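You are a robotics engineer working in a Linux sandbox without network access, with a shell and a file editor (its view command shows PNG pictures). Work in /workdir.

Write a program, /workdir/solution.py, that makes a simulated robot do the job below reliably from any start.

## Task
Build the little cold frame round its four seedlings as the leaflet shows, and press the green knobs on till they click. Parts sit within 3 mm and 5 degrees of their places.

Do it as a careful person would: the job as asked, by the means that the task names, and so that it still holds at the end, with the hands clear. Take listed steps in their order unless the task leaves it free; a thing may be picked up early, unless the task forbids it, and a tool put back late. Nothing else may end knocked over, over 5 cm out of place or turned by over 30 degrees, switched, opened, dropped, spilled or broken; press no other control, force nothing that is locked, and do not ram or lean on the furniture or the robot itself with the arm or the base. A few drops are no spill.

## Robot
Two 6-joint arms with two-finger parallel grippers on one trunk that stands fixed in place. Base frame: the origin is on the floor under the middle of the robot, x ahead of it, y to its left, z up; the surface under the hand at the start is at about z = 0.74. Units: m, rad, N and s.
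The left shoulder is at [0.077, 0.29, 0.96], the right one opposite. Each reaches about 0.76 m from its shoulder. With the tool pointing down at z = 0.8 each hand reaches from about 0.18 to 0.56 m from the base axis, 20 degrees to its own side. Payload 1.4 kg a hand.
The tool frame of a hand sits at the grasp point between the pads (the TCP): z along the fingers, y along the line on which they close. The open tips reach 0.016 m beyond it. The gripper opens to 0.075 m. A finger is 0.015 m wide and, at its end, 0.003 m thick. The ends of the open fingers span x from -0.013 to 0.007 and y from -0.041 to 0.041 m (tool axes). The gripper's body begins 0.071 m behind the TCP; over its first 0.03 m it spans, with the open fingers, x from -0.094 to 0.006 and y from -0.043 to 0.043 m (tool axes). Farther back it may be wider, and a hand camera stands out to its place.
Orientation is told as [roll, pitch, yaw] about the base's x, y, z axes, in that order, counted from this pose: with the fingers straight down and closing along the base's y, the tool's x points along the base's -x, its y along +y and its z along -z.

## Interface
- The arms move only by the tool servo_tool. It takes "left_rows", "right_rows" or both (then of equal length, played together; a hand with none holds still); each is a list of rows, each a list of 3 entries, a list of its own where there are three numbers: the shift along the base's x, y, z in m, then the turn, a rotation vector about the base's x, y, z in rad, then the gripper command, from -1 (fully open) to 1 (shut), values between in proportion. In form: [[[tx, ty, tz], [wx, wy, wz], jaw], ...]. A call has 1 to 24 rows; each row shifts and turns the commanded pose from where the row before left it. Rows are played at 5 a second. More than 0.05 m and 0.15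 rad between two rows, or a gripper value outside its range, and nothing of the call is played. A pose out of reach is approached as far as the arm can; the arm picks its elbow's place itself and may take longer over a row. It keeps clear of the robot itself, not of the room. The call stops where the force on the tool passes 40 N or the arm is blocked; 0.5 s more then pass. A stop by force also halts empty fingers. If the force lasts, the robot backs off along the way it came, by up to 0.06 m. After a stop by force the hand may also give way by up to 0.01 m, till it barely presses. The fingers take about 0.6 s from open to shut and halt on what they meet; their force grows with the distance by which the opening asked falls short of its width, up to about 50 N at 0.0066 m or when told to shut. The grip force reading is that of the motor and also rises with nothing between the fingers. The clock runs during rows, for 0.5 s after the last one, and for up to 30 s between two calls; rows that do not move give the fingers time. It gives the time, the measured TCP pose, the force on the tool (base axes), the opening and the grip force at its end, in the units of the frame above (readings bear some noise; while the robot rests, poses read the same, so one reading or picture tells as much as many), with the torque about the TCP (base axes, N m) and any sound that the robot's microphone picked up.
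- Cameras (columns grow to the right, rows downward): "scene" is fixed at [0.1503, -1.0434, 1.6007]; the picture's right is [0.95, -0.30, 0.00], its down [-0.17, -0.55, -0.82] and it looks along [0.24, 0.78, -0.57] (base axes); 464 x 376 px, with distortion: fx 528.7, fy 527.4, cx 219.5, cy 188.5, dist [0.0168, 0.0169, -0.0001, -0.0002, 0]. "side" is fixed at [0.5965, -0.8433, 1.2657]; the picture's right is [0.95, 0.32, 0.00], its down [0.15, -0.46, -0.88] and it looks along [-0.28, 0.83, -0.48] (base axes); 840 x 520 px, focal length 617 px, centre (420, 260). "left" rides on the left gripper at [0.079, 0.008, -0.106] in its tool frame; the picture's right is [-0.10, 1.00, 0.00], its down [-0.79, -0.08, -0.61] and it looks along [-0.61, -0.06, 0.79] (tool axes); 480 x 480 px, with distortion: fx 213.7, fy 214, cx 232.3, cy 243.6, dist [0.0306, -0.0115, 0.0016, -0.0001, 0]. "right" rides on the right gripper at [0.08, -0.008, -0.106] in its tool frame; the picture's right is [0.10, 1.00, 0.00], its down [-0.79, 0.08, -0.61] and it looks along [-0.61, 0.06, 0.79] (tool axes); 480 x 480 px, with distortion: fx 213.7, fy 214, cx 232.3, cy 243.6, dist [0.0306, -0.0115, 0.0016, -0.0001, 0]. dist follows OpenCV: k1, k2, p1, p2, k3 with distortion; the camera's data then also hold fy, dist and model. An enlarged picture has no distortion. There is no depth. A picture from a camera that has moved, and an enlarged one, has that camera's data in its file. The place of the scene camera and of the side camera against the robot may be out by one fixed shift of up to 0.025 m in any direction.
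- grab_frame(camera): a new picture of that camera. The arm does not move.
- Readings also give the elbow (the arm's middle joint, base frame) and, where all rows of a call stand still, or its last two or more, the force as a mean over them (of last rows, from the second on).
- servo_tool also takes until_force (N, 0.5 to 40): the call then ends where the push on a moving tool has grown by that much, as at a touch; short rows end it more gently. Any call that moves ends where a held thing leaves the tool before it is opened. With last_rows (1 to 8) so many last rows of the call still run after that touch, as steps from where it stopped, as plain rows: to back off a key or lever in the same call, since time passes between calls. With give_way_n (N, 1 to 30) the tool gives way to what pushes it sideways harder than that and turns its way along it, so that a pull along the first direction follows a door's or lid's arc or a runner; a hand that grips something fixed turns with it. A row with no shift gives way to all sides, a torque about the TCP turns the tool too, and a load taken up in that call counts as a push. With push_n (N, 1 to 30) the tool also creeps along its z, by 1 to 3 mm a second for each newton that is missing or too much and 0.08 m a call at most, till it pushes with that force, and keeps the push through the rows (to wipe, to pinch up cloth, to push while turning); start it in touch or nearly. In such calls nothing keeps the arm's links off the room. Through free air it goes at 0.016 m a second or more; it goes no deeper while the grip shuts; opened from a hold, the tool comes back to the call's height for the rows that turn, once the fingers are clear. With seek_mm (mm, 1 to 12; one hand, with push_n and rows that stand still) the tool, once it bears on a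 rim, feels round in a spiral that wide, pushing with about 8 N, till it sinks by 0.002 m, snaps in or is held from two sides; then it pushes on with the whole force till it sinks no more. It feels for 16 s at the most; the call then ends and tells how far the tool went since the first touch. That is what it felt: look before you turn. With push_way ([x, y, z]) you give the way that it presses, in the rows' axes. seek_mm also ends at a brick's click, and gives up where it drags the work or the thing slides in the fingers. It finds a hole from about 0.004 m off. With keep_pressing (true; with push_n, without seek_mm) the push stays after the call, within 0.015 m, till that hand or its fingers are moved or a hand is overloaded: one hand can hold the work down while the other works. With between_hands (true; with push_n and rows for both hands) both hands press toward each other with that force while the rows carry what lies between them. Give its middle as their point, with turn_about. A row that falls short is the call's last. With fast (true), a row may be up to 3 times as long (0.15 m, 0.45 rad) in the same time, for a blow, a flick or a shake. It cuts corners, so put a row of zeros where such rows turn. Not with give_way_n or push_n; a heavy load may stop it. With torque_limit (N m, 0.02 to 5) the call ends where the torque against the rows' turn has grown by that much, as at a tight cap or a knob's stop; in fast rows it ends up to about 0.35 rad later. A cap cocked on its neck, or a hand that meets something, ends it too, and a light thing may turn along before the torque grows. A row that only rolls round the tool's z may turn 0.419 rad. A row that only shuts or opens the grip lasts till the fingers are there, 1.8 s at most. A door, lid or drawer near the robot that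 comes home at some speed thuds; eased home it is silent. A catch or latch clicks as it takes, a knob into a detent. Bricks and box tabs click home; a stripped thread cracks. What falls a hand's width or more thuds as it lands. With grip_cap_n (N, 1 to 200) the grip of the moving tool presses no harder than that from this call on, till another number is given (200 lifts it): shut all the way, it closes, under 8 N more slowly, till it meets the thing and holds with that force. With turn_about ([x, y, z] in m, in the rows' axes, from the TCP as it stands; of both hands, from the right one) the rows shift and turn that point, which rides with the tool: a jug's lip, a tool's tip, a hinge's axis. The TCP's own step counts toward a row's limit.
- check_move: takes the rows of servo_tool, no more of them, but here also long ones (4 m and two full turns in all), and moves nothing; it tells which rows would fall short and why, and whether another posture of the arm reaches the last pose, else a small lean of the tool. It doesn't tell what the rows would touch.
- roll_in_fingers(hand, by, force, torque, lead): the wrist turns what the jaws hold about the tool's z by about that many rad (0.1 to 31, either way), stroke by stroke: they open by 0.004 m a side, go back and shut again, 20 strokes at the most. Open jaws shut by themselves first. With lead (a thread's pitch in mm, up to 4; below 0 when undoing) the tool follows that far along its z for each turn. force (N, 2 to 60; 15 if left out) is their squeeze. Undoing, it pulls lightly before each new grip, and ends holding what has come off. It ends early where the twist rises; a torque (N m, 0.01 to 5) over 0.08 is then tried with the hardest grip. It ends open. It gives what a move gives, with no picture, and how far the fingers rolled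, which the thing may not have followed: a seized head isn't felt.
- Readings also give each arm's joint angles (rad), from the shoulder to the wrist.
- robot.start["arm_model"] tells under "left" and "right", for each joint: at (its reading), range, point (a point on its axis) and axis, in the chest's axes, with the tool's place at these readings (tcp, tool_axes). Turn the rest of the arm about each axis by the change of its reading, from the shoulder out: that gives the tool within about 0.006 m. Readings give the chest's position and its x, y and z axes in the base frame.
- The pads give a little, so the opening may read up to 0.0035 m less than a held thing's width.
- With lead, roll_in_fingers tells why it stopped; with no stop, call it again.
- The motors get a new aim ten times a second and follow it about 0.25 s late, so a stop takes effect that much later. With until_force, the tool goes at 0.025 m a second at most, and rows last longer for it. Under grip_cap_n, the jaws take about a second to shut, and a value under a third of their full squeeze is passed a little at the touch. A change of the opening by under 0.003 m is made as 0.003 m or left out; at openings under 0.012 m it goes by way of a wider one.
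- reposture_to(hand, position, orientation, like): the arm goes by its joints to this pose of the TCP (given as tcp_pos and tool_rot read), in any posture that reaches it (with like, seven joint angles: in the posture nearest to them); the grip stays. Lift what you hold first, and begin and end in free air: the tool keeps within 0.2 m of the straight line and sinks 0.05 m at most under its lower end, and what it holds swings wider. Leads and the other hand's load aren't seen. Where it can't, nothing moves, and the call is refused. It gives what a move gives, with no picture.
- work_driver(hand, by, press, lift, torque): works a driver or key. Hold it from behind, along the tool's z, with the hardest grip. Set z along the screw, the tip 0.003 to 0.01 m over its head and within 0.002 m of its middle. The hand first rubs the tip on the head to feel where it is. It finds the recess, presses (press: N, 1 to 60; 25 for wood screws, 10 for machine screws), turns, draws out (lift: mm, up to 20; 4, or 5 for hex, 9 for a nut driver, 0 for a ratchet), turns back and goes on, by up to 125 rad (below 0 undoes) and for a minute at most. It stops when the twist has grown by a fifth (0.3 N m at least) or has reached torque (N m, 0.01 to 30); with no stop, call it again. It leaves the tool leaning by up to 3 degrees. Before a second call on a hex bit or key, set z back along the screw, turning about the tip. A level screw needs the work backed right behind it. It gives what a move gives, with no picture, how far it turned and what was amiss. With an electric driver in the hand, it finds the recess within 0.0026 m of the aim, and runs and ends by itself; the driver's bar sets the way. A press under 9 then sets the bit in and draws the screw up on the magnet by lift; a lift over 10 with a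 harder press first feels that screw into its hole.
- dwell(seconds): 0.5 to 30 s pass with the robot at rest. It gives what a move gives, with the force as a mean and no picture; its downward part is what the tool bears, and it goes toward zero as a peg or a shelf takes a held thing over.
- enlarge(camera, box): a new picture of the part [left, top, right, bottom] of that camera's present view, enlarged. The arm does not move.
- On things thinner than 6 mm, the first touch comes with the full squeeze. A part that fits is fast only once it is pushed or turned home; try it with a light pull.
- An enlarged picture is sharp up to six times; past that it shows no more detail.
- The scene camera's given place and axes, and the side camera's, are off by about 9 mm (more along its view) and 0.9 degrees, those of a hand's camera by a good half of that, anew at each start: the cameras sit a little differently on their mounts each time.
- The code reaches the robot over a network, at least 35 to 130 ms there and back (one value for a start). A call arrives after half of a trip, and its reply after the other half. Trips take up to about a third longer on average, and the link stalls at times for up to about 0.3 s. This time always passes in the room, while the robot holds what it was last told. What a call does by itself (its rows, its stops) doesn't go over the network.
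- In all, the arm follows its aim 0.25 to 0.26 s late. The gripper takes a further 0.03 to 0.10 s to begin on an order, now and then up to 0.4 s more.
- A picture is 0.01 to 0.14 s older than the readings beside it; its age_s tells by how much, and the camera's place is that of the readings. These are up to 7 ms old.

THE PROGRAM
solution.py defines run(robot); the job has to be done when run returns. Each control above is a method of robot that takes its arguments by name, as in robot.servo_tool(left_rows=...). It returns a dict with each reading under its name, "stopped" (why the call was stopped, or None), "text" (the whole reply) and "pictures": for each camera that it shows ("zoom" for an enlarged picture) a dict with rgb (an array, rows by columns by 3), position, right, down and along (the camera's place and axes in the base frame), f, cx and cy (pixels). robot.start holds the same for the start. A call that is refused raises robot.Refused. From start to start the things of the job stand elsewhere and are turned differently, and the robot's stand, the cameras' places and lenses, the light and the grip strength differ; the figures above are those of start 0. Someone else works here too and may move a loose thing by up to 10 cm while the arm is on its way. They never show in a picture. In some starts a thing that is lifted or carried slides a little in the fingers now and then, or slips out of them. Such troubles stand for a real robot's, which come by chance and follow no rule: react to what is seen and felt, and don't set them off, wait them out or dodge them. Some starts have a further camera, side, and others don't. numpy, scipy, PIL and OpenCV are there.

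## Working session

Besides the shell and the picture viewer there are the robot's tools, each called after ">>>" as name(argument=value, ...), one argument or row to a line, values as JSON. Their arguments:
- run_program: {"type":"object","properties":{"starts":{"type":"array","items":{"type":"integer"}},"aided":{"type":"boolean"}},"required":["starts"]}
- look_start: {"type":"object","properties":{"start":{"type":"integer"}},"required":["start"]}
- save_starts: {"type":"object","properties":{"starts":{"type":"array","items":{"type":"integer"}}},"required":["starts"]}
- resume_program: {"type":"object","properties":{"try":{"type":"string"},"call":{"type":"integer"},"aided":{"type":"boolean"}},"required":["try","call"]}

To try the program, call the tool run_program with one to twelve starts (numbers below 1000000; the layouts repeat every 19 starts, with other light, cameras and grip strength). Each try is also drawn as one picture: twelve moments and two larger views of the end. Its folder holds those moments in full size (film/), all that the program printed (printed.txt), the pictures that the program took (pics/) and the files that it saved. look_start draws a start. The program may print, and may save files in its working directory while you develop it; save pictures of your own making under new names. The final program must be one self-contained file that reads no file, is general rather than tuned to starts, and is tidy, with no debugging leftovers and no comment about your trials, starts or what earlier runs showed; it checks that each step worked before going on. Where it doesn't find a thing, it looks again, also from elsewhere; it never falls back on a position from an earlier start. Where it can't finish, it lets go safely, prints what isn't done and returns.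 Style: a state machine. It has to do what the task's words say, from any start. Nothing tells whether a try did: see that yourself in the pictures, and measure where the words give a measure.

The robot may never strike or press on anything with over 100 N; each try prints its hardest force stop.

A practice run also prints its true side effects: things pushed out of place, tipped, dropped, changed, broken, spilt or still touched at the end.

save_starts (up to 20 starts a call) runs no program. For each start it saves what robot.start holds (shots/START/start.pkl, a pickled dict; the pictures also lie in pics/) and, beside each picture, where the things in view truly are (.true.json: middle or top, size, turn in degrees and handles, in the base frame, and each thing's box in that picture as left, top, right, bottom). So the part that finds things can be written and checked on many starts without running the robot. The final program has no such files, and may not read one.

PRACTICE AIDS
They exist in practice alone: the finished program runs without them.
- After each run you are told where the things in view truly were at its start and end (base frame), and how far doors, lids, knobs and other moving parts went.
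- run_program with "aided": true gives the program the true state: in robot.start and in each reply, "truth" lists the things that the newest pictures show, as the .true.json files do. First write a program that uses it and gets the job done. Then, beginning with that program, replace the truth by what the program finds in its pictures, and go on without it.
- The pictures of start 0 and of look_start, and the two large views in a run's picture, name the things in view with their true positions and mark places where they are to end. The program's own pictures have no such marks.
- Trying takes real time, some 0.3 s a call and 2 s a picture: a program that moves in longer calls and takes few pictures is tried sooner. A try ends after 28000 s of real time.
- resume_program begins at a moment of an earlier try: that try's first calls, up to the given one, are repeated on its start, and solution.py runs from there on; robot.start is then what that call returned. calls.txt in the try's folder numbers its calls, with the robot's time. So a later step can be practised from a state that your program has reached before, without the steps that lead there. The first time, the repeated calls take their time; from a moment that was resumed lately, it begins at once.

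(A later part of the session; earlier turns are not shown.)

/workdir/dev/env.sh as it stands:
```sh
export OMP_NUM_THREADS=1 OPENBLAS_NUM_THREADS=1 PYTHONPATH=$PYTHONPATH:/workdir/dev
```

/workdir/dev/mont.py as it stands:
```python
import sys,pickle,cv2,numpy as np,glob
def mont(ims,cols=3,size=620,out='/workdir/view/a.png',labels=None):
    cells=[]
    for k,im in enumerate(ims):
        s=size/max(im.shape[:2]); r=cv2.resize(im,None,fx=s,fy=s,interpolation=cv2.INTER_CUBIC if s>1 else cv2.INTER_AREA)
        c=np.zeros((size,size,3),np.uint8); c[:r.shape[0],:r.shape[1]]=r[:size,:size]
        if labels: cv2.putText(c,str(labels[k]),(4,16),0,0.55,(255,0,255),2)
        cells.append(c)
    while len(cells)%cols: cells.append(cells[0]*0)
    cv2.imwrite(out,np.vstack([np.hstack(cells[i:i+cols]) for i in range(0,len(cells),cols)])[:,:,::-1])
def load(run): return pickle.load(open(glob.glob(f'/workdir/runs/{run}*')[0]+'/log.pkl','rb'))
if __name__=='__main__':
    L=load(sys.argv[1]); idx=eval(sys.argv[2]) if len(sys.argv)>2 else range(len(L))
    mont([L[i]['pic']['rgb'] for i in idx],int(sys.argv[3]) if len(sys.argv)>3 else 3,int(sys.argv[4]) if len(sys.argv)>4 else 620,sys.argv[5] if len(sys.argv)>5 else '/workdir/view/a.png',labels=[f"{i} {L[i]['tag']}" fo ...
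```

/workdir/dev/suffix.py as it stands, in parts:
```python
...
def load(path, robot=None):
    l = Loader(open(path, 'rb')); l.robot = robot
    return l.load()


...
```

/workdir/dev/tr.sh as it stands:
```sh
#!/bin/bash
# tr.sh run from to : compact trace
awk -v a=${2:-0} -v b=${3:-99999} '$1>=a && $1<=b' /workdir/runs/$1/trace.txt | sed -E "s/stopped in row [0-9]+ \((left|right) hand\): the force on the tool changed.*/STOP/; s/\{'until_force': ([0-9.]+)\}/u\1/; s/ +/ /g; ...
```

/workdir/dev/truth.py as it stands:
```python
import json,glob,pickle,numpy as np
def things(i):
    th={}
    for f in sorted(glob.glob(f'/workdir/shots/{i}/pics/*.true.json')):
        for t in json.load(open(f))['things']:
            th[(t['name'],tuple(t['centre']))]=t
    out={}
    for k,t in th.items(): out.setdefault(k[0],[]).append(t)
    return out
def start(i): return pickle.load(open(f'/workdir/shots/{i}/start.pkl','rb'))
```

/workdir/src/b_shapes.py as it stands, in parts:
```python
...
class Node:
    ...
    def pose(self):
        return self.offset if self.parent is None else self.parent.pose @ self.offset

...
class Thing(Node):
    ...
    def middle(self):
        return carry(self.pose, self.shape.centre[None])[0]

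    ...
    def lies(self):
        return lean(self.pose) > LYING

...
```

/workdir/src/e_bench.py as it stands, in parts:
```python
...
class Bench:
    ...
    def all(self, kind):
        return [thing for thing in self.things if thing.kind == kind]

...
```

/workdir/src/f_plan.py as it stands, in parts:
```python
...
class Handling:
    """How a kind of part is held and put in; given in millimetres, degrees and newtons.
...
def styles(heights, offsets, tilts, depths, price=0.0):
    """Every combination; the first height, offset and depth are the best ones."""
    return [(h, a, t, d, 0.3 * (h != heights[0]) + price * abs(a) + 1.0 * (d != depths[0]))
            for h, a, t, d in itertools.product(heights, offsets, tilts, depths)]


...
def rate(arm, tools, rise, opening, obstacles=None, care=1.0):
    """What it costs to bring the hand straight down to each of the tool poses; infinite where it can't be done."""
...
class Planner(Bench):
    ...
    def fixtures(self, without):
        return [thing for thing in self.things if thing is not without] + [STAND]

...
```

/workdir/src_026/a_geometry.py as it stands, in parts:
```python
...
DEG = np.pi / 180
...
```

>>> run_program(
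  starts=[108,109,110,111,112,113,114,115],
)

```text
start 108: the program ran to its end; ended at 590 s after 428 calls; force stops 0; side effects: none; picture: runs/030_start108/film.png
truly, at the start (base frame, m): frame base middle [0.49, 0.07, 0.751], turned -90.0 degrees; potted seedling middle [0.643, 0.119, 0.776], turned -116.0 degrees; potted seedling middle [0.513, -0.332, 0.776], turned 133.0 degrees; potted seedling middle [0.5, -0.095, 0.776], turned 61.0 degrees; potted seedling middle [0.412, -0.395, 0.776], turned 104.0 degrees; corner post middle [0.599, -0.12, 0.814], turned -175.0 degrees; corner post middle [0.604, -0.176, 0.814], turned 95.0 degrees; corner post middle [0.609, -0.232, 0.814], turned -175.0 degrees; corner post middle [0.614, -0.288, 0.814], turned 95.0 degrees; short pane middle [0.544, 0.353, 0.791], turned -82.0 degrees; short pane middle [0.584, 0.359, 0.791], turned -82.0 degrees; long pane middle [0.623, 0.364, 0.791], turned -82.0 degrees; long pane middle [0.663, 0.37, 0.791], turned -82.0 degrees; top frame middle [0.409, 0.366, 0.748], turned -91.0 degrees; frame lid middle [0.359, -0.125, 0.755], turned -82.0 degrees; frame lid middle [0.383, -0.25, 0.755], turned -142.0 degrees
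truly, at the end (base frame, m): frame base middle [0.461, 0.053, 0.751], turned -90.0 degrees; potted seedling middle [0.492, 0.094, 0.788], turned -140.0 degrees; potted seedling middle [0.432, 0.011, 0.788], turned 159.0 degrees; potted seedling middle [0.43, 0.096, 0.788], turned 47.0 degrees; potted seedling middle [0.491, 0.012, 0.788], turned 175.0 degrees; corner post middle [0.599, -0.12, 0.814], turned -175.0 degrees; corner post middle [0.604, -0.176, 0.814], turned 95.0 degrees; corner post middle [0.609, -0.232, 0.814], turned -175.0 degrees; corner post middle [0.614, -0.288, 0.814], turned 95.0 degrees; short pane middle [0.544, 0.353, 0.791], turned -82.0 degrees; short pane middle [0.584, 0.359, 0.791], turned -82.0 degrees; long pane middle [0.623, 0.364, 0.791], turned -82.0 degrees; long pane middle [0.663, 0.37, 0.791], turned -82.0 degrees; top frame middle [0.409, 0.366, 0.748], turned -91.0 degrees; frame lid middle [0.359, -0.125, 0.755], turned -82.0 degrees; frame lid middle [0.383, -0.25, 0.755], turned -142.0 degrees
89 insert trouble: the pot is not where it should be
100 verify trouble: the pot is not where it should be
258 carry trouble: the right arm was stopped on its way: test: the held thing left the tool
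338 carry trouble: the left arm was stopped on its way: test: the held thing left the tool
done {'pot': 4, 'post': 0, 'short pane': 0, 'long pane': 0, 'frame': 0, 'knob': 0, 'lid': 0} real 694 cpu 117

start 109: the program ran to its end; ended at 525 s after 364 calls; force stops 0; side effects: none; picture: runs/030_start109/film.png
truly, at the start (base frame, m): frame base middle [0.446, 0.173, 0.751], turned -88.0 degrees; potted seedling middle [0.678, -0.044, 0.776], turned 73.0 degrees; potted seedling middle [0.602, 0.117, 0.776], turned 134.0 degrees; potted seedling middle [0.297, -0.264, 0.776], turned 179.0 degrees; potted seedling middle [0.466, -0.242, 0.776], turned 81.0 degrees; corner post middle [0.531, 0.007, 0.814], turned 179.0 degrees; corner post middle [0.53, -0.049, 0.814], turned 89.0 degrees; corner post middle [0.529, -0.105, 0.814], turned 179.0 degrees; corner post middle [0.529, -0.161, 0.814], turned 89.0 degrees; short pane middle [0.484, 0.454, 0.791], turned -90.0 degrees; short pane middle [0.524, 0.455, 0.791], turned -90.0 degrees; long pane middle [0.564, 0.455, 0.791], turned -90.0 degrees; long pane middle [0.604, 0.455, 0.791], turned -90.0 degrees; top frame middle [0.348, 0.449, 0.748], turned -92.0 degrees; frame lid middle [0.386, -0.017, 0.755], turned -100.0 degrees; frame lid middle [0.304, -0.141, 0.755], turned 97.0 degrees
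truly, at the end (base frame, m): frame base middle [0.446, 0.173, 0.751], turned -88.0 degrees; potted seedling middle [0.479, 0.133, 0.788], turned 122.0 degrees; potted seedling middle [0.474, 0.218, 0.788], turned 138.0 degrees; potted seedling middle [0.415, 0.213, 0.788], turned -22.0 degrees; potted seedling middle [0.418, 0.13, 0.788], turned 99.0 degrees; corner post middle [0.531, 0.007, 0.814], turned 179.0 degrees; corner post middle [0.53, -0.049, 0.814], turned 89.0 degrees; corner post middle [0.529, -0.105, 0.814], turned 179.0 degrees; corner post middle [0.529, -0.161, 0.814], turned 89.0 degrees; short pane middle [0.484, 0.454, 0.791], turned -90.0 degrees; short pane middle [0.524, 0.455, 0.791], turned -90.0 degrees; long pane middle [0.564, 0.455, 0.791], turned -90.0 degrees; long pane middle [0.604, 0.455, 0.791], turned -90.0 degrees; top frame middle [0.348, 0.449, 0.748], turned -92.0 degrees; frame lid middle [0.386, -0.017, 0.755], turned -100.0 degrees; frame lid middle [0.304, -0.141, 0.755], turned 97.0 degrees
86 insert trouble: the pot is not where it should be
97 verify trouble: the pot is not where it should be
241 insert trouble: the pot is not where it should be
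288 carry trouble: the left arm was stopped on its way: test: the held thing left the tool
done {'pot': 4, 'post': 0, 'short pane': 0, 'long pane': 0, 'frame': 0, 'knob': 0, 'lid': 0} real 622 cpu 92

start 110: the program ran to its end; ended at 1162 s after 646 calls; force stops 0; side effects: frame pot on the floor; picture: runs/030_start110/film.png
truly, at the start (base frame, m): frame base middle [0.434, 0.161, 0.751], turned -83.0 degrees; potted seedling middle [0.752, -0.027, 0.776], turned -171.0 degrees; potted seedling middle [0.453, -0.103, 0.776], turned -23.0 degrees; potted seedling middle [0.427, -0.193, 0.776], turned -155.0 degrees; potted seedling middle [0.391, -0.326, 0.776], turned 97.0 degrees; corner post middle [0.543, -0.02, 0.814], turned 175.0 degrees; corner post middle [0.538, -0.076, 0.814], turned 85.0 degrees; corner post middle [0.534, -0.132, 0.814], turned 175.0 degrees; corner post middle [0.529, -0.187, 0.814], turned 85.0 degrees; short pane middle [0.496, 0.446, 0.791], turned -81.0 degrees; short pane middle [0.536, 0.452, 0.791], turned -81.0 degrees; long pane middle [0.575, 0.459, 0.791], turned -81.0 degrees; long pane middle [0.615, 0.465, 0.791], turned -81.0 degrees; top frame middle [0.355, 0.484, 0.748], turned -93.0 degrees; frame lid middle [0.317, -0.03, 0.755], turned -91.0 degrees; frame lid middle [0.302, -0.171, 0.755], turned -82.0 degrees
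truly, at the end (base frame, m): frame base middle [0.434, 0.161, 0.751], turned -83.0 degrees; potted seedling middle [0.778, -0.055, 0.761], turned -154.0 degrees; potted seedling middle [0.46, 0.206, 0.788], turned -32.0 degrees; potted seedling middle [0.41, 0.116, 0.788], turned -89.0 degrees; potted seedling middle [0.415, -0.538, 0.036], turned 131.0 degrees; corner post middle [0.543, -0.02, 0.814], turned 175.0 degrees; corner post middle [0.538, -0.076, 0.814], turned 85.0 degrees; corner post middle [0.534, -0.132, 0.814], turned 175.0 degrees; corner post middle [0.529, -0.187, 0.814], turned 85.0 degrees; short pane middle [0.496, 0.446, 0.791], turned -81.0 degrees; short pane middle [0.536, 0.452, 0.791], turned -81.0 degrees; long pane middle [0.575, 0.459, 0.791], turned -81.0 degrees; long pane middle [0.615, 0.465, 0.791], turned -81.0 degrees; top frame middle [0.355, 0.484, 0.748], turned -93.0 degrees; frame lid middle [0.317, -0.03, 0.755], turned -91.0 degrees; frame lid middle [0.302, -0.171, 0.755], turned -82.0 degrees
93 carry trouble: the right arm was stopped on its way: test: the held thing left the tool
132 grasp trouble: the pot is not where it should be
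180 grasp trouble: the pot is not where it should be
235 grasp trouble: the pot is not where it should be
277 survey trouble: a pot is not to be found
316 survey trouble: a pot is not to be found
355 survey trouble: a pot is not to be found
408 grasp trouble: the pot is not where it should be
466 grasp trouble: the pot is not where it should be
521 grasp trouble: the pot is not where it should be
641 carry trouble: the pot is not where it should be
Stopped, since the pot is not where it should be. Not done: 2 x pot, 4 x post, 2 x short pane, 2 x long pane, 1 x frame, 4 x knob, 2 x lid.
done {'pot': 2, 'post': 0, 'short pane': 0, 'long pane': 0, 'frame': 0, 'knob': 0, 'lid': 0} real 1227 cpu 274

start 111: the program ran to its end; ended at 560 s after 403 calls; force stops 0; side effects: none; picture: runs/030_start111/film.png
truly, at the start (base frame, m): frame base middle [0.429, 0.036, 0.751], turned -177.0 degrees; potted seedling middle [0.402, -0.134, 0.776], turned -78.0 degrees; potted seedling middle [0.371, -0.323, 0.776], turned -18.0 degrees; potted seedling middle [0.369, -0.226, 0.776], turned 72.0 degrees; potted seedling middle [0.259, -0.411, 0.776], turned 162.0 degrees; corner post middle [0.514, -0.116, 0.814], turned 179.0 degrees; corner post middle [0.513, -0.172, 0.814], turned 89.0 degrees; corner post middle [0.512, -0.228, 0.814], turned 179.0 degrees; corner post middle [0.511, -0.284, 0.814], turned 89.0 degrees; short pane middle [0.432, 0.255, 0.791], turned -92.0 degrees; short pane middle [0.472, 0.254, 0.791], turned -92.0 degrees; long pane middle [0.511, 0.252, 0.791], turned -92.0 degrees; long pane middle [0.551, 0.251, 0.791], turned -92.0 degrees; top frame middle [0.309, 0.309, 0.748], turned -88.0 degrees; frame lid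 middle [0.268, -0.123, 0.755], turned 84.0 degrees; frame lid middle [0.268, -0.228, 0.755], turned -96.0 degrees
truly, at the end (base frame, m): frame base middle [0.429, 0.036, 0.751], turned -177.0 degrees; potted seedling middle [0.389, 0.004, 0.788], turned -30.0 degrees; potted seedling middle [0.383, 0.064, 0.788], turned -98.0 degrees; potted seedling middle [0.473, 0.008, 0.788], turned 76.0 degrees; potted seedling middle [0.47, 0.068, 0.788], turned -59.0 degrees; corner post middle [0.514, -0.116, 0.814], turned 179.0 degrees; corner post middle [0.513, -0.172, 0.814], turned 89.0 degrees; corner post middle [0.512, -0.228, 0.814], turned 179.0 degrees; corner post middle [0.511, -0.284, 0.814], turned 89.0 degrees; short pane middle [0.432, 0.255, 0.791], turned -92.0 degrees; short pane middle [0.472, 0.254, 0.791], turned -92.0 degrees; long pane middle [0.511, 0.252, 0.791], turned -92.0 degrees; long pane middle [0.551, 0.251, 0.791], turned -92.0 degrees; top frame middle [0.309, 0.309, 0.748], turned -88.0 degrees; frame lid middle [0.268, -0.123, 0.755], turned 84.0 degrees; frame lid middle [0.268, -0.228, 0.755], turned -96.0 degrees
95 carry trouble: the right arm was stopped on its way: test: the held thing left the tool
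241 carry trouble: the right arm was stopped on its way: test: the held thing left the tool
324 carry trouble: the left arm was stopped on its way: test: the held thing left the tool
done {'pot': 4, 'post': 0, 'short pane': 0, 'long pane': 0, 'frame': 0, 'knob': 0, 'lid': 0} real 689 cpu 115

start 112: the program ran to its end; ended at 967 s after 654 calls; force stops 0; side effects: none; picture: runs/030_start112/film.png
truly, at the start (base frame, m): frame base middle [0.489, 0.064, 0.751], turned -89.0 degrees; potted seedling middle [0.554, -0.385, 0.776], turned -47.0 degrees; potted seedling middle [0.461, -0.32, 0.776], turned -139.0 degrees; potted seedling middle [0.665, 0.059, 0.776], turned -13.0 degrees; potted seedling middle [0.37, -0.325, 0.776], turned -151.0 degrees; corner post middle [0.599, -0.104, 0.814], turned -172.0 degrees; corner post middle [0.607, -0.159, 0.814], turned 98.0 degrees; corner post middle [0.614, -0.215, 0.814], turned -172.0 degrees; corner post middle [0.622, -0.27, 0.814], turned 98.0 degrees; short pane middle [0.524, 0.274, 0.791], turned -73.0 degrees; short pane middle [0.562, 0.285, 0.791], turned -73.0 degrees; long pane middle [0.601, 0.297, 0.791], turned -73.0 degrees; long pane middle [0.639, 0.308, 0.791], turned -73.0 degrees; top frame middle [0.382, 0.368, 0.748], turned -95.0 degrees; frame lid middle [0.413, -0.125, 0.755], turned -77.0 degrees; frame lid middle [0.361, -0.227, 0.755], turned -94.0 degrees
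truly, at the end (base frame, m): frame base middle [0.452, 0.066, 0.751], turned -65.0 degrees; potted seedling middle [0.444, 0.016, 0.788], turned 10.0 degrees; potted seedling middle [0.498, 0.042, 0.788], turned -99.0 degrees; potted seedling middle [0.591, 0.127, 0.762], turned 80.0 degrees; potted seedling middle [0.406, 0.091, 0.788], turned -121.0 degrees; corner post middle [0.599, -0.104, 0.814], turned -172.0 degrees; corner post middle [0.607, -0.159, 0.814], turned 98.0 degrees; corner post middle [0.614, -0.215, 0.814], turned -172.0 degrees; corner post middle [0.622, -0.27, 0.814], turned 98.0 degrees; short pane middle [0.524, 0.274, 0.791], turned -73.0 degrees; short pane middle [0.562, 0.285, 0.791], turned -73.0 degrees; long pane middle [0.601, 0.297, 0.791], turned -73.0 degrees; long pane middle [0.639, 0.308, 0.791], turned -73.0 degrees; top frame middle [0.382, 0.368, 0.748], turned -95.0 degrees; frame lid middle [0.413, -0.125, 0.755], turned -77.0 degrees; frame lid middle [0.361, -0.227, 0.755], turned -94.0 degrees
174 carry trouble: the right arm was stopped on its way: test: the held thing left the tool
284 carry trouble: the right arm was stopped on its way: test: the held thing left the tool
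370 carry trouble: the left arm was stopped on its way: test: the held thing left the tool
411 choose trouble: no grasp gets the fallen pot up
445 choose trouble: no grasp gets the fallen pot up
479 choose trouble: no grasp gets the fallen pot up
514 choose trouble: no grasp gets the fallen pot up
549 choose trouble: no grasp gets the fallen pot up
583 choose trouble: no grasp gets the fallen pot up
618 choose trouble: no grasp gets the fallen pot up
652 choose trouble: no grasp gets the fallen pot up
Stopped, since no grasp gets the fallen pot up. Not done: 1 x pot, 4 x post, 2 x short pane, 2 x long pane, 1 x frame, 4 x knob, 2 x lid.
done {'pot': 3, 'post': 0, 'short pane': 0, 'long pane': 0, 'frame': 0, 'knob': 0, 'lid': 0} real 1015 cpu 153

start 113: the program ran to its end; ended at 674 s after 451 calls; force stops 0; side effects: none; picture: runs/030_start113/film.png
truly, at the start (base frame, m): frame base middle [0.443, 0.17, 0.751], turned -75.0 degrees; potted seedling middle [0.689, -0.199, 0.776], turned -45.0 degrees; potted seedling middle [0.427, -0.125, 0.776], turned -27.0 degrees; potted seedling middle [0.561, -0.296, 0.776], turned -134.0 degrees; potted seedling middle [0.339, -0.232, 0.776], turned 58.0 degrees; corner post middle [0.534, -0.02, 0.814], turned 175.0 degrees; corner post middle [0.529, -0.076, 0.814], turned 85.0 degrees; corner post middle [0.524, -0.132, 0.814], turned 175.0 degrees; corner post middle [0.52, -0.187, 0.814], turned 85.0 degrees; short pane middle [0.466, 0.423, 0.791], turned -83.0 degrees; short pane middle [0.505, 0.428, 0.791], turned -83.0 degrees; long pane middle [0.545, 0.432, 0.791], turned -83.0 degrees; long pane middle [0.585, 0.437, 0.791], turned -83.0 degrees; top frame middle [0.33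, 0.438, 0.748], turned -91.0 degrees; frame lid middle [0.453, -0.293, 0.755], turned 1.0 degrees; frame lid middle [0.312, -0.101, 0.755], turned -158.0 degrees
truly, at the end (base frame, m): frame base middle [0.442, 0.169, 0.751], turned -76.0 degrees; potted seedling middle [0.481, 0.135, 0.788], turned -103.0 degrees; potted seedling middle [0.462, 0.216, 0.788], turned -28.0 degrees; potted seedling middle [0.423, 0.121, 0.788], turned -80.0 degrees; potted seedling middle [0.402, 0.203, 0.788], turned 37.0 degrees; corner post middle [0.534, -0.02, 0.814], turned 175.0 degrees; corner post middle [0.529, -0.076, 0.814], turned 85.0 degrees; corner post middle [0.524, -0.132, 0.814], turned 175.0 degrees; corner post middle [0.52, -0.187, 0.814], turned 85.0 degrees; short pane middle [0.466, 0.423, 0.791], turned -83.0 degrees; short pane middle [0.505, 0.428, 0.791], turned -83.0 degrees; long pane middle [0.545, 0.432, 0.791], turned -83.0 degrees; long pane middle [0.585, 0.437, 0.791], turned -83.0 degrees; top frame middle [0.33, 0.438, 0.748], turned -91.0 degrees; frame lid middle [0.453, -0.293, 0.755], turned 1.0 degrees; frame lid middle [0.312, -0.101, 0.755], turned -158.0 degrees
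94 carry trouble: the left arm was stopped on its way: test: the held thing left the tool
249 insert trouble: the pot is not where it should be
310 insert trouble: the pot is not where it should be
321 verify trouble: the pot is not where it should be
done {'pot': 4, 'post': 0, 'short pane': 0, 'long pane': 0, 'frame': 0, 'knob': 0, 'lid': 0} real 782 cpu 117

start 114: the program ran to its end; ended at 577 s after 421 calls; force stops 0; side effects: none; picture: runs/030_start114/film.png
truly, at the start (base frame, m): frame base middle [0.434, 0.069, 0.751], turned -81.0 degrees; potted seedling middle [0.565, -0.408, 0.776], turned 4.0 degrees; potted seedling middle [0.555, -0.266, 0.776], turned 143.0 degrees; potted seedling middle [0.723, -0.251, 0.776], turned -22.0 degrees; potted seedling middle [0.365, -0.383, 0.776], turned 34.0 degrees; corner post middle [0.425, -0.125, 0.814], turned -166.0 degrees; corner post middle [0.438, -0.179, 0.814], turned 104.0 degrees; corner post middle [0.452, -0.234, 0.814], turned -166.0 degrees; corner post middle [0.466, -0.288, 0.814], turned 104.0 degrees; short pane middle [0.516, 0.361, 0.791], turned -91.0 degrees; short pane middle [0.556, 0.36, 0.791], turned -91.0 degrees; long pane middle [0.596, 0.36, 0.791], turned -91.0 degrees; long pane middle [0.636, 0.359, 0.791], turned -91.0 degrees; top frame middle [0.354, 0.36, 0.748], turned -88.0 degrees; frame lid middle [0.301, -0.135, 0.755], turned -85.0 degrees; frame lid middle [0.317, -0.232, 0.755], turned -85.0 degrees
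truly, at the end (base frame, m): frame base middle [0.434, 0.069, 0.751], turned -81.0 degrees; potted seedling middle [0.413, 0.022, 0.788], turned 39.0 degrees; potted seedling middle [0.457, 0.117, 0.788], turned -43.0 degrees; potted seedling middle [0.47, 0.032, 0.788], turned 104.0 degrees; potted seedling middle [0.398, 0.107, 0.788], turned 132.0 degrees; corner post middle [0.425, -0.125, 0.814], turned -166.0 degrees; corner post middle [0.438, -0.179, 0.814], turned 104.0 degrees; corner post middle [0.452, -0.234, 0.814], turned -166.0 degrees; corner post middle [0.466, -0.288, 0.814], turned 104.0 degrees; short pane middle [0.516, 0.361, 0.791], turned -91.0 degrees; short pane middle [0.556, 0.36, 0.791], turned -91.0 degrees; long pane middle [0.596, 0.36, 0.791], turned -91.0 degrees; long pane middle [0.636, 0.359, 0.791], turned -91.0 degrees; top frame middle [0.354, 0.36, 0.748], turned -88.0 degrees; frame lid middle [0.301, -0.135, 0.755], turned -85.0 degrees; frame lid middle [0.317, -0.232, 0.755], turned -85.0 degrees
101 carry trouble: the right arm was stopped on its way: test: the held thing left the tool
231 carry trouble: the right arm was stopped on its way: test: the held thing left the tool
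311 carry trouble: the right arm was stopped on its way: test: the held thing left the tool
done {'pot': 4, 'post': 0, 'short pane': 0, 'long pane': 0, 'frame': 0, 'knob': 0, 'lid': 0} real 694 cpu 113

start 115: the program ran to its end; ended at 1036 s after 700 calls; force stops 0; side effects: none; picture: runs/030_start115/film.png
truly, at the start (base frame, m): frame base middle [0.456, 0.121, 0.751], turned -91.0 degrees; potted seedling middle [0.489, -0.288, 0.776], turned -95.0 degrees; potted seedling middle [0.687, -0.217, 0.776], turned -49.0 degrees; potted seedling middle [0.296, -0.261, 0.776], turned -7.0 degrees; potted seedling middle [0.393, -0.256, 0.776], turned -18.0 degrees; corner post middle [0.512, -0.052, 0.814], turned -173.0 degrees; corner post middle [0.519, -0.107, 0.814], turned 97.0 degrees; corner post middle [0.526, -0.163, 0.814], turned -173.0 degrees; corner post middle [0.532, -0.218, 0.814], turned 97.0 degrees; short pane middle [0.473, 0.392, 0.791], turned -98.0 degrees; short pane middle [0.512, 0.386, 0.791], turned -98.0 degrees; long pane middle [0.552, 0.381, 0.791], turned -98.0 degrees; long pane middle [0.592, 0.375, 0.791], turned -98.0 degrees; top frame middle [0.329, 0.396, 0.748], turned -80.0 degrees; frame lid middle [0.34, -0.062, 0.755], turned -86.0 degrees; frame lid middle [0.28, -0.159, 0.755], turned 92.0 degrees
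truly, at the end (base frame, m): frame base middle [0.455, 0.137, 0.751], turned -89.0 degrees; potted seedling middle [0.487, 0.096, 0.788], turned -49.0 degrees; potted seedling middle [0.426, 0.179, 0.788], turned -80.0 degrees; potted seedling middle [0.511, -0.022, 0.777], turned 62.0 degrees; potted seedling middle [0.426, 0.095, 0.788], turned 75.0 degrees; corner post middle [0.514, -0.064, 0.814], turned -176.0 degrees; corner post middle [0.52, -0.119, 0.814], turned 98.0 degrees; corner post middle [0.527, -0.174, 0.814], turned -172.0 degrees; corner post middle [0.533, -0.23, 0.814], turned 98.0 degrees; short pane middle [0.473, 0.392, 0.791], turned -98.0 degrees; short pane middle [0.512, 0.386, 0.791], turned -98.0 degrees; long pane middle [0.552, 0.381, 0.791], turned -98.0 degrees; long pane middle [0.592, 0.375, 0.791], turned -98.0 degrees; top frame middle [0.329, 0.396, 0.748], turned -80.0 degrees; frame lid middle [0.34, -0.062, 0.755], turned -86.0 degrees; frame lid middle [0.28, -0.159, 0.755], turned 92.0 degrees
102 carry trouble: the left arm was stopped on its way: stopped in row 10 (left hand): the held thing left the tool; the commanded pose is now the measured one
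204 carry trouble: the left arm was stopped on its way: test: the held thing left the tool
260 grasp trouble: the pot is not where it should be
315 carry trouble: the left arm finds no clear way
371 carry trouble: the pot is not where it should be
490 carry trouble: the right arm was stopped on its way: test: the held thing left the tool
562 choose trouble: no grasp gets a pot to its place
596 choose trouble: no grasp gets a pot to its place
630 choose trouble: no grasp gets a pot to its place
664 choose trouble: no grasp gets a pot to its place
698 choose trouble: no grasp gets a pot to its place
Stopped, since no grasp gets a pot to its place. Not done: 1 x pot, 4 x post, 2 x short pane, 2 x long pane, 1 x frame, 4 x knob, 2 x lid.
done {'pot': 3, 'post': 0, 'short pane': 0, 'long pane': 0, 'frame': 0, 'knob': 0, 'lid': 0} real 1182 cpu 229
```

```bash
cd /workdir; W=135 bash dev/tr.sh 030_start110 93 240 | grep -vE "check_rack|find_again|STATE (choose|survey|recover)|JUMP" | head -44
```

```text
93 r 15 rows {} at [500.2, -185.0, 956.3] F [0.3, -0.3, 0.5] w 0.0 g 38.9 test: the held thing left the tool [('heard', 'thud')]
93 TROUBLE the right arm was stopped on its way: test: the held thing left the tool
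94 r 1 rows {} at [500.2, -185.0, 956.3] F [1.8, 0.1, 0.3] w 0.0 g 39.0 
95 r 1 rows {} at [499.8, -185.0, 955.7] F [0.1, 0.1, 0.2] w 61.8 g 0.0 
123 green [ 430. -475. 875.] 0.45
127 green [ 430. -475. 875.] 0.45
127 fit 40 examine pot [0.5] hand 1.0/0.3 hand 1.2/0.4 pot 0.3/0.2
127 seek pot True [ 437.91 -406.56 868.14] lean 94 False
127 STATE grasp right pot [ 437.91 -406.56 868.14] to [420. -30. 740.] tilt 45
129 fit 41 sight pot [0.28] hand 1.5/0.1 pot 7.2/1.4
130 r 3 rows u12 at [457.7, -461.3, 867.6] F [-1.5, 1.5, 0.7] w 53.8 g 0.0 
131 fit 43 sight pot [0.18] hand 0.9/0.1 pot 1.5/1.3
132 r 1 rows {'grip_cap_n': 10} at [458.1, -461.7, 867.5] F [0.3, 0.3, 0.1] w 0.0 g 12.1 
132 TROUBLE the pot is not where it should be
133 r 1 rows {} at [458.1, -461.7, 867.5] F [-0.5, -0.3, -1.3] w 0.0 g 12.1 
134 r 1 rows {} at [458.1, -461.7, 867.5] F [-0.7, 0.0, -1.0] w 61.8 g 0.0 
166 green [ 425. -485. 770.] 0.44
170 green [ 465. -440. 775.] 0.64
170 fit 60 examine pot [0.66] hand 0.7/0.3 hand 0.9/0.4 pot 0.8/0.2
170 seek pot True [ 470.48 -390.82 779.04] lean 83 False
170 STATE grasp right pot [ 470.48 -390.82 779.04] to [420. -30. 740.] tilt 55
172 fit 61 sight pot [0.45] hand 1.0/0.1 pot 3.7/0.8
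173 r 4 rows u12 at [493.7, -441.3, 793.2] F [-1.4, 0.8, 0.4] w 54.7 g 0.0 
174 r 1 rows u12 at [494.2, -442.2, 792.3] F [-1.3, 1.5, 0.3] w 54.7 g 0.1 
175 r 1 rows u12 at [494.6, -442.4, 793.1] F [1.0, -1.4, -0.7] w 54.7 g 0.0 
176 r 1 rows u12 at [493.6, -441.5, 791.9] F [0.2, 0.7, -0.3] w 54.7 g 0.1 
177 fit 63 sight pot [0.57] hand 1.5/0.2 pot 1.0/1.4
178 r 1 rows u12 at [494.7, -439.4, 792.5] F [1.5, -1.3, -0.8] w 54.7 g 0.1 
179 fit 64 sight pot [0.56] hand 0.6/0.2 pot 1.5/1.9
180 r 1 rows {'grip_cap_n': 10} at [494.5, -439.2, 792.5] F [-0.7, -0.1, 0.5] w 0.0 g 0.1 
180 TROUBLE the pot is not where it should be
181 r 1 rows {} at [494.5, -439.2, 792.5] F [-0.4, 1.2, -0.8] w 0.0 g 0.1 
182 r 1 rows {} at [495.0, -439.6, 792.7] F [-0.2, 0.5, 0.0] w 62.1 g 0.1 
218 green [ 430. -475. 875.] 0.39
222 green [ 430. -475. 875.] 0.39
222 fit 81 examine pot [0.49] hand 0.6/0.1 hand 0.4/0.1 pot 0.9/0.0
222 seek pot True [ 411.31 -411.98 876.25] lean 94 False
222 STATE grasp right pot [ 411.31 -411.98 876.25] to [420. -30. 740.] tilt 45
224 fit 82 sight pot [0.4] hand 0.9/0.1 pot 6.3/3.8
225 r 4 rows u12 at [431.4, -465.3, 873.9] F [-0.8, 0.1, 1.5] w 53.8 g 0.0 
226 r 1 rows u12 at [431.9, -465.0, 872.2] F [0.1, -0.1, 0.4] w 53.8 g 0.1 
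227 fit 84 sight pot [0.22] hand 4.7/0.4 pot 3.1/1.1
228 r 1 rows u12 at [430.0, -464.4, 867.9] F [-0.6, 1.1, -0.2] w 53.8 g 0.0 
229 fit 85 sight pot [0.05] hand 1.8/0.2 pot 2.0/1.9
```

```bash
cd /workdir; . dev/env.sh; W=135 bash dev/tr.sh 030_start110 625 646 | grep -vE "check_rack|find_again|STATE (choose|survey|recover)" | head -20; echo; W=135 bash dev/tr.sh 030_start115 204 565 | grep -E "STATE grasp|TROUBLE|seek|green|STOP|grip_cap|carry pot"; python - <<'EOF'
import cv2,numpy as np,glob
ims=[]
for s in (110,112,115):
    im=cv2.imread(f'/workdir/runs/030_start{s}/film.png'); h=im.shape[0]
    ims.append(im)
print([i.shape for i in ims]); print(glob.glob('/workdir/runs/030_start115/film/*')[-4:])
EOF
```

```text
625 fit 237 sight pot [0.85] hand 3.0/0.5 pot 5.2/0.1
626 r 4 rows u12 at [744.0, -22.9, 804.3] F [-4.0, -1.0, 1.3] w 62.6 g 0.1 
627 r 1 rows u12 at [743.0, -24.1, 800.5] F [-0.7, 0.0, -0.2] w 62.6 g 0.1 
628 r 1 rows u12 at [745.8, -22.5, 810.2] F [-4.1, -0.9, 1.9] w 62.6 g 0.1 
629 r 1 rows u12 at [744.1, -23.4, 805.8] F [-2.7, -1.0, 0.7] w 62.6 g 0.1 
630 fit 238 sight pot [0.82] hand 3.4/0.4 pot 2.2/0.0
631 r 1 rows u12 at [747.8, -22.0, 812.2] F [-1.7, 0.1, 0.9] w 62.6 g 0.1 
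632 r 1 rows u12 at [747.3, -21.1, 811.9] F [-1.4, 0.1, 0.8] w 62.6 g 0.0 
633 r 1 rows u12 at [745.7, -21.3, 808.8] F [-0.5, 0.0, -0.1] w 62.6 g 0.1 
634 fit 239 sight pot [0.45] hand 4.5/0.6 pot 6.2/0.0
635 r 1 rows u12 at [746.8, -21.2, 808.5] F [0.5, -0.1, -0.2] w 62.6 g 0.1 
636 r 1 rows u12 at [746.8, -20.9, 809.0] F [0.6, -0.3, 0.5] w 62.6 g 0.2 
637 r 1 rows u12 at [746.8, -20.9, 809.0] F [0.2, -1.4, 0.2] w 62.6 g 0.0 
638 r 1 rows u12 at [746.9, -21.0, 808.8] F [0.5, -0.2, 0.4] w 62.6 g 0.0 
639 fit 240 sight pot [0.76] hand 3.9/0.4 pot 1.2/0.0
640 r 1 rows {'grip_cap_n': 10} at [748.6, -19.6, 811.7] F [0.9, 0.5, 1.6] w 44.2 g 13.2 
641 r 4 rows {} at [745.3, -21.6, 867.0] F [-0.2, -0.4, -1.4] w 13.1 g 0.0 stopped in row 4 (right hand): the held thing left the tool;
641 STATE carry
641 TROUBLE the pot is not where it should be
641 STATE give_up

204 TROUBLE the left arm was stopped on its way: test: the held thing left the tool
237 green [520. -30. 810.] 2.93
241 green [515. -30. 815.] 4.59
241 seek pot True [488.65 15.79 773.09] lean 57 False
241 STATE grasp left pot [488.65 15.79 773.09] to [264. 210. 757.] tilt 83
260 l 1 rows {'grip_cap_n': 10} at [493.7, -8.2, 792.3] F [-3.7, -1.1, 22.9] w 52.2 g 11.5 
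260 TROUBLE the pot is not where it should be
297 green [535. -35. 775.] 3.16
301 green [535. -35. 775.] 6.56
301 seek pot True [504.33 19.16 755.83] lean 69 False
301 STATE grasp left pot [504.33 19.16 755.83] to [275. 235. 757.] tilt 110
313 l 1 rows {'grip_cap_n': 10} at [514.4, -17.7, 771.9] F [-1.5, 0.7, -0.3] w 45.1 g 6.0 
315 fit 105 carry pot [0.64] pot 4.9/3.4
315 TROUBLE the left arm finds no clear way
318 fit 106 carry pot [0.66] pot 0.1/0.1
364 STATE grasp left pot [500.24 15.5 752.89] to [275. 235. 757.] tilt 110
370 l 1 rows {'grip_cap_n': 10} at [516.4, -18.4, 772.3] F [-0.4, 1.0, 1.5] w 44.9 g 13.1 
371 TROUBLE the pot is not where it should be
408 green [530. -35. 800.] 3.82
412 green [530. -35. 800.] 6.98
412 seek pot True [509.91 1.33 750.87] lean 40 False
412 STATE grasp right pot [ 404.96 -253.4 740. ] to [433. 97. 752.] tilt 30
418 r 1 rows {'grip_cap_n': 10} at [390.5, -254.6, 780.0] F [0.0, -0.4, 0.3] w 44.9 g 7.5 
420 fit 147 carry pot [0.65] pot 1.7/0.6
444 STATE grasp right pot [ 500.83 -285.07 740. ] to [493. 100. 752.] tilt 40
452 r 1 rows {'grip_cap_n': 10} at [488.3, -288.9, 776.4] F [-0.1, -0.1, 0.6] w 44.4 g 12.6 
454 fit 155 carry pot [0.64] pot 3.4/0.7
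472 STATE grasp right pot [ 698.36 -210.72 740. ] to [431. 183. 752.] tilt 50
485 r 1 rows {'grip_cap_n': 10} at [689.7, -217.4, 777.3] F [-3.6, -0.1, 0.3] w 44.2 g 13.9 
487 fit 163 carry pot [0.7] pot 4.6/0.8
490 TROUBLE the right arm was stopped on its way: test: the held thing left the tool
527 green [ 705. -210. 795.] 4.34
531 green [ 705. -210. 795.] 7.81
531 seek pot True [ 699.56 -210.34 740. ] lean 0 False
531 STATE grasp right pot [ 699.56 -210.34 740. ] to [432. 183. 752.] tilt 50
543 r 1 rows {'grip_cap_n': 10} at [691.6, -217.0, 778.0] F [-0.4, 0.0, 0.1] w 44.5 g 12.2 
545 fit 184 carry pot [0.71] pot 0.5/0.2
562 TROUBLE no grasp gets a pot to its place
[(1000, 1280, 3), (1000, 1280, 3), (1000, 1280, 3)]
['/workdir/runs/030_start115/film/11_1036s.png', '/workdir/runs/030_start115/film/04_162s.png', '/workdir/runs/030_start115/film/07_432s.png', '/workdir/runs/030_start115/film/01_42s.png']
```

```bash
cd /workdir/dev; . ./env.sh; cp ../runs/030_start112/snaps/411.pkl /tmp/case_030_112.pkl; cat > r2.py <<'EOF'
from util import *
H=Handling('pot', 46, styles([42, 30, 16], [0], range(-150,151,10), [4, 10]), 24, lift=60)
tl=np.array([s[2] for s in styles([42, 30, 16], [0], range(-150,151,10), [4, 10])])
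for f in sorted(glob.glob('/tmp/case_*.pkl')):
    job=load(f)[2]; t=[t for t in job.all('pot') if t.lies()][0]
    out=[]
    for care in (1,.35):
        c=np.array([rate(a,t.pose@H.grasps,.06,.054,job.fixtures(t),care) for a in job.arms])
        ok=np.isfinite(c).any((0,2)); g=H.grasps[ok,0]
        out.append(sorted({int(round(np.arctan2(x[0,2],-x[2,2])/DEG)) for x in g}))
    print(f[10:],(t.middle()*1000).round(),t.pose[:3,2],out)
EOF
python r2.py; python - <<'EOF'
import cv2
im=cv2.imread('/workdir/runs/030_start112/film.png'); cv2.imwrite('/workdir/view/a.png',im[520:])
EOF
```

```text
026_start33_129_0.pkl [614.  13. 762.] [ 0.21 -0.97  0.13] [[], [50, 70, 110]]
026_start33_129_1.pkl [505. 100. 784.] [-0.35  0.93  0.13] [[-70, -60], [-80, -70, -60, -50, 100]]
029_start100_229_2.pkl [ 444. -177.  762.] [-0.88  0.45  0.13] [[-80, -60, -50, -40], [-80, -70, -60, -50, -40, -30, 50, 60]]
029_start102_185_0.pkl [ 594. -208.  762.] [-0.99 -0.1   0.13] [[], []]
029_start102_185_1.pkl [ 577. -119.  762.] [-0.99 -0.02  0.13] [[], [-50, -40]]
029_start104_246_0.pkl [564.  15. 762.] [0.13 0.98 0.13] [[-50], [-60, -50]]
029_start104_246_2.pkl [604. -33. 762.] [0.92 0.37 0.13] [[], [100, 110]]
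029_start106_135_2.pkl [545.  68. 762.] [-0.22  0.97  0.13] [[-40], [-110, -90, -60, -50, -40, 130]]
030_112.pkl [600. 126. 762.] [-0.92  0.36  0.15] [[-60, -50, -40], [-60, -50, -40]]
```

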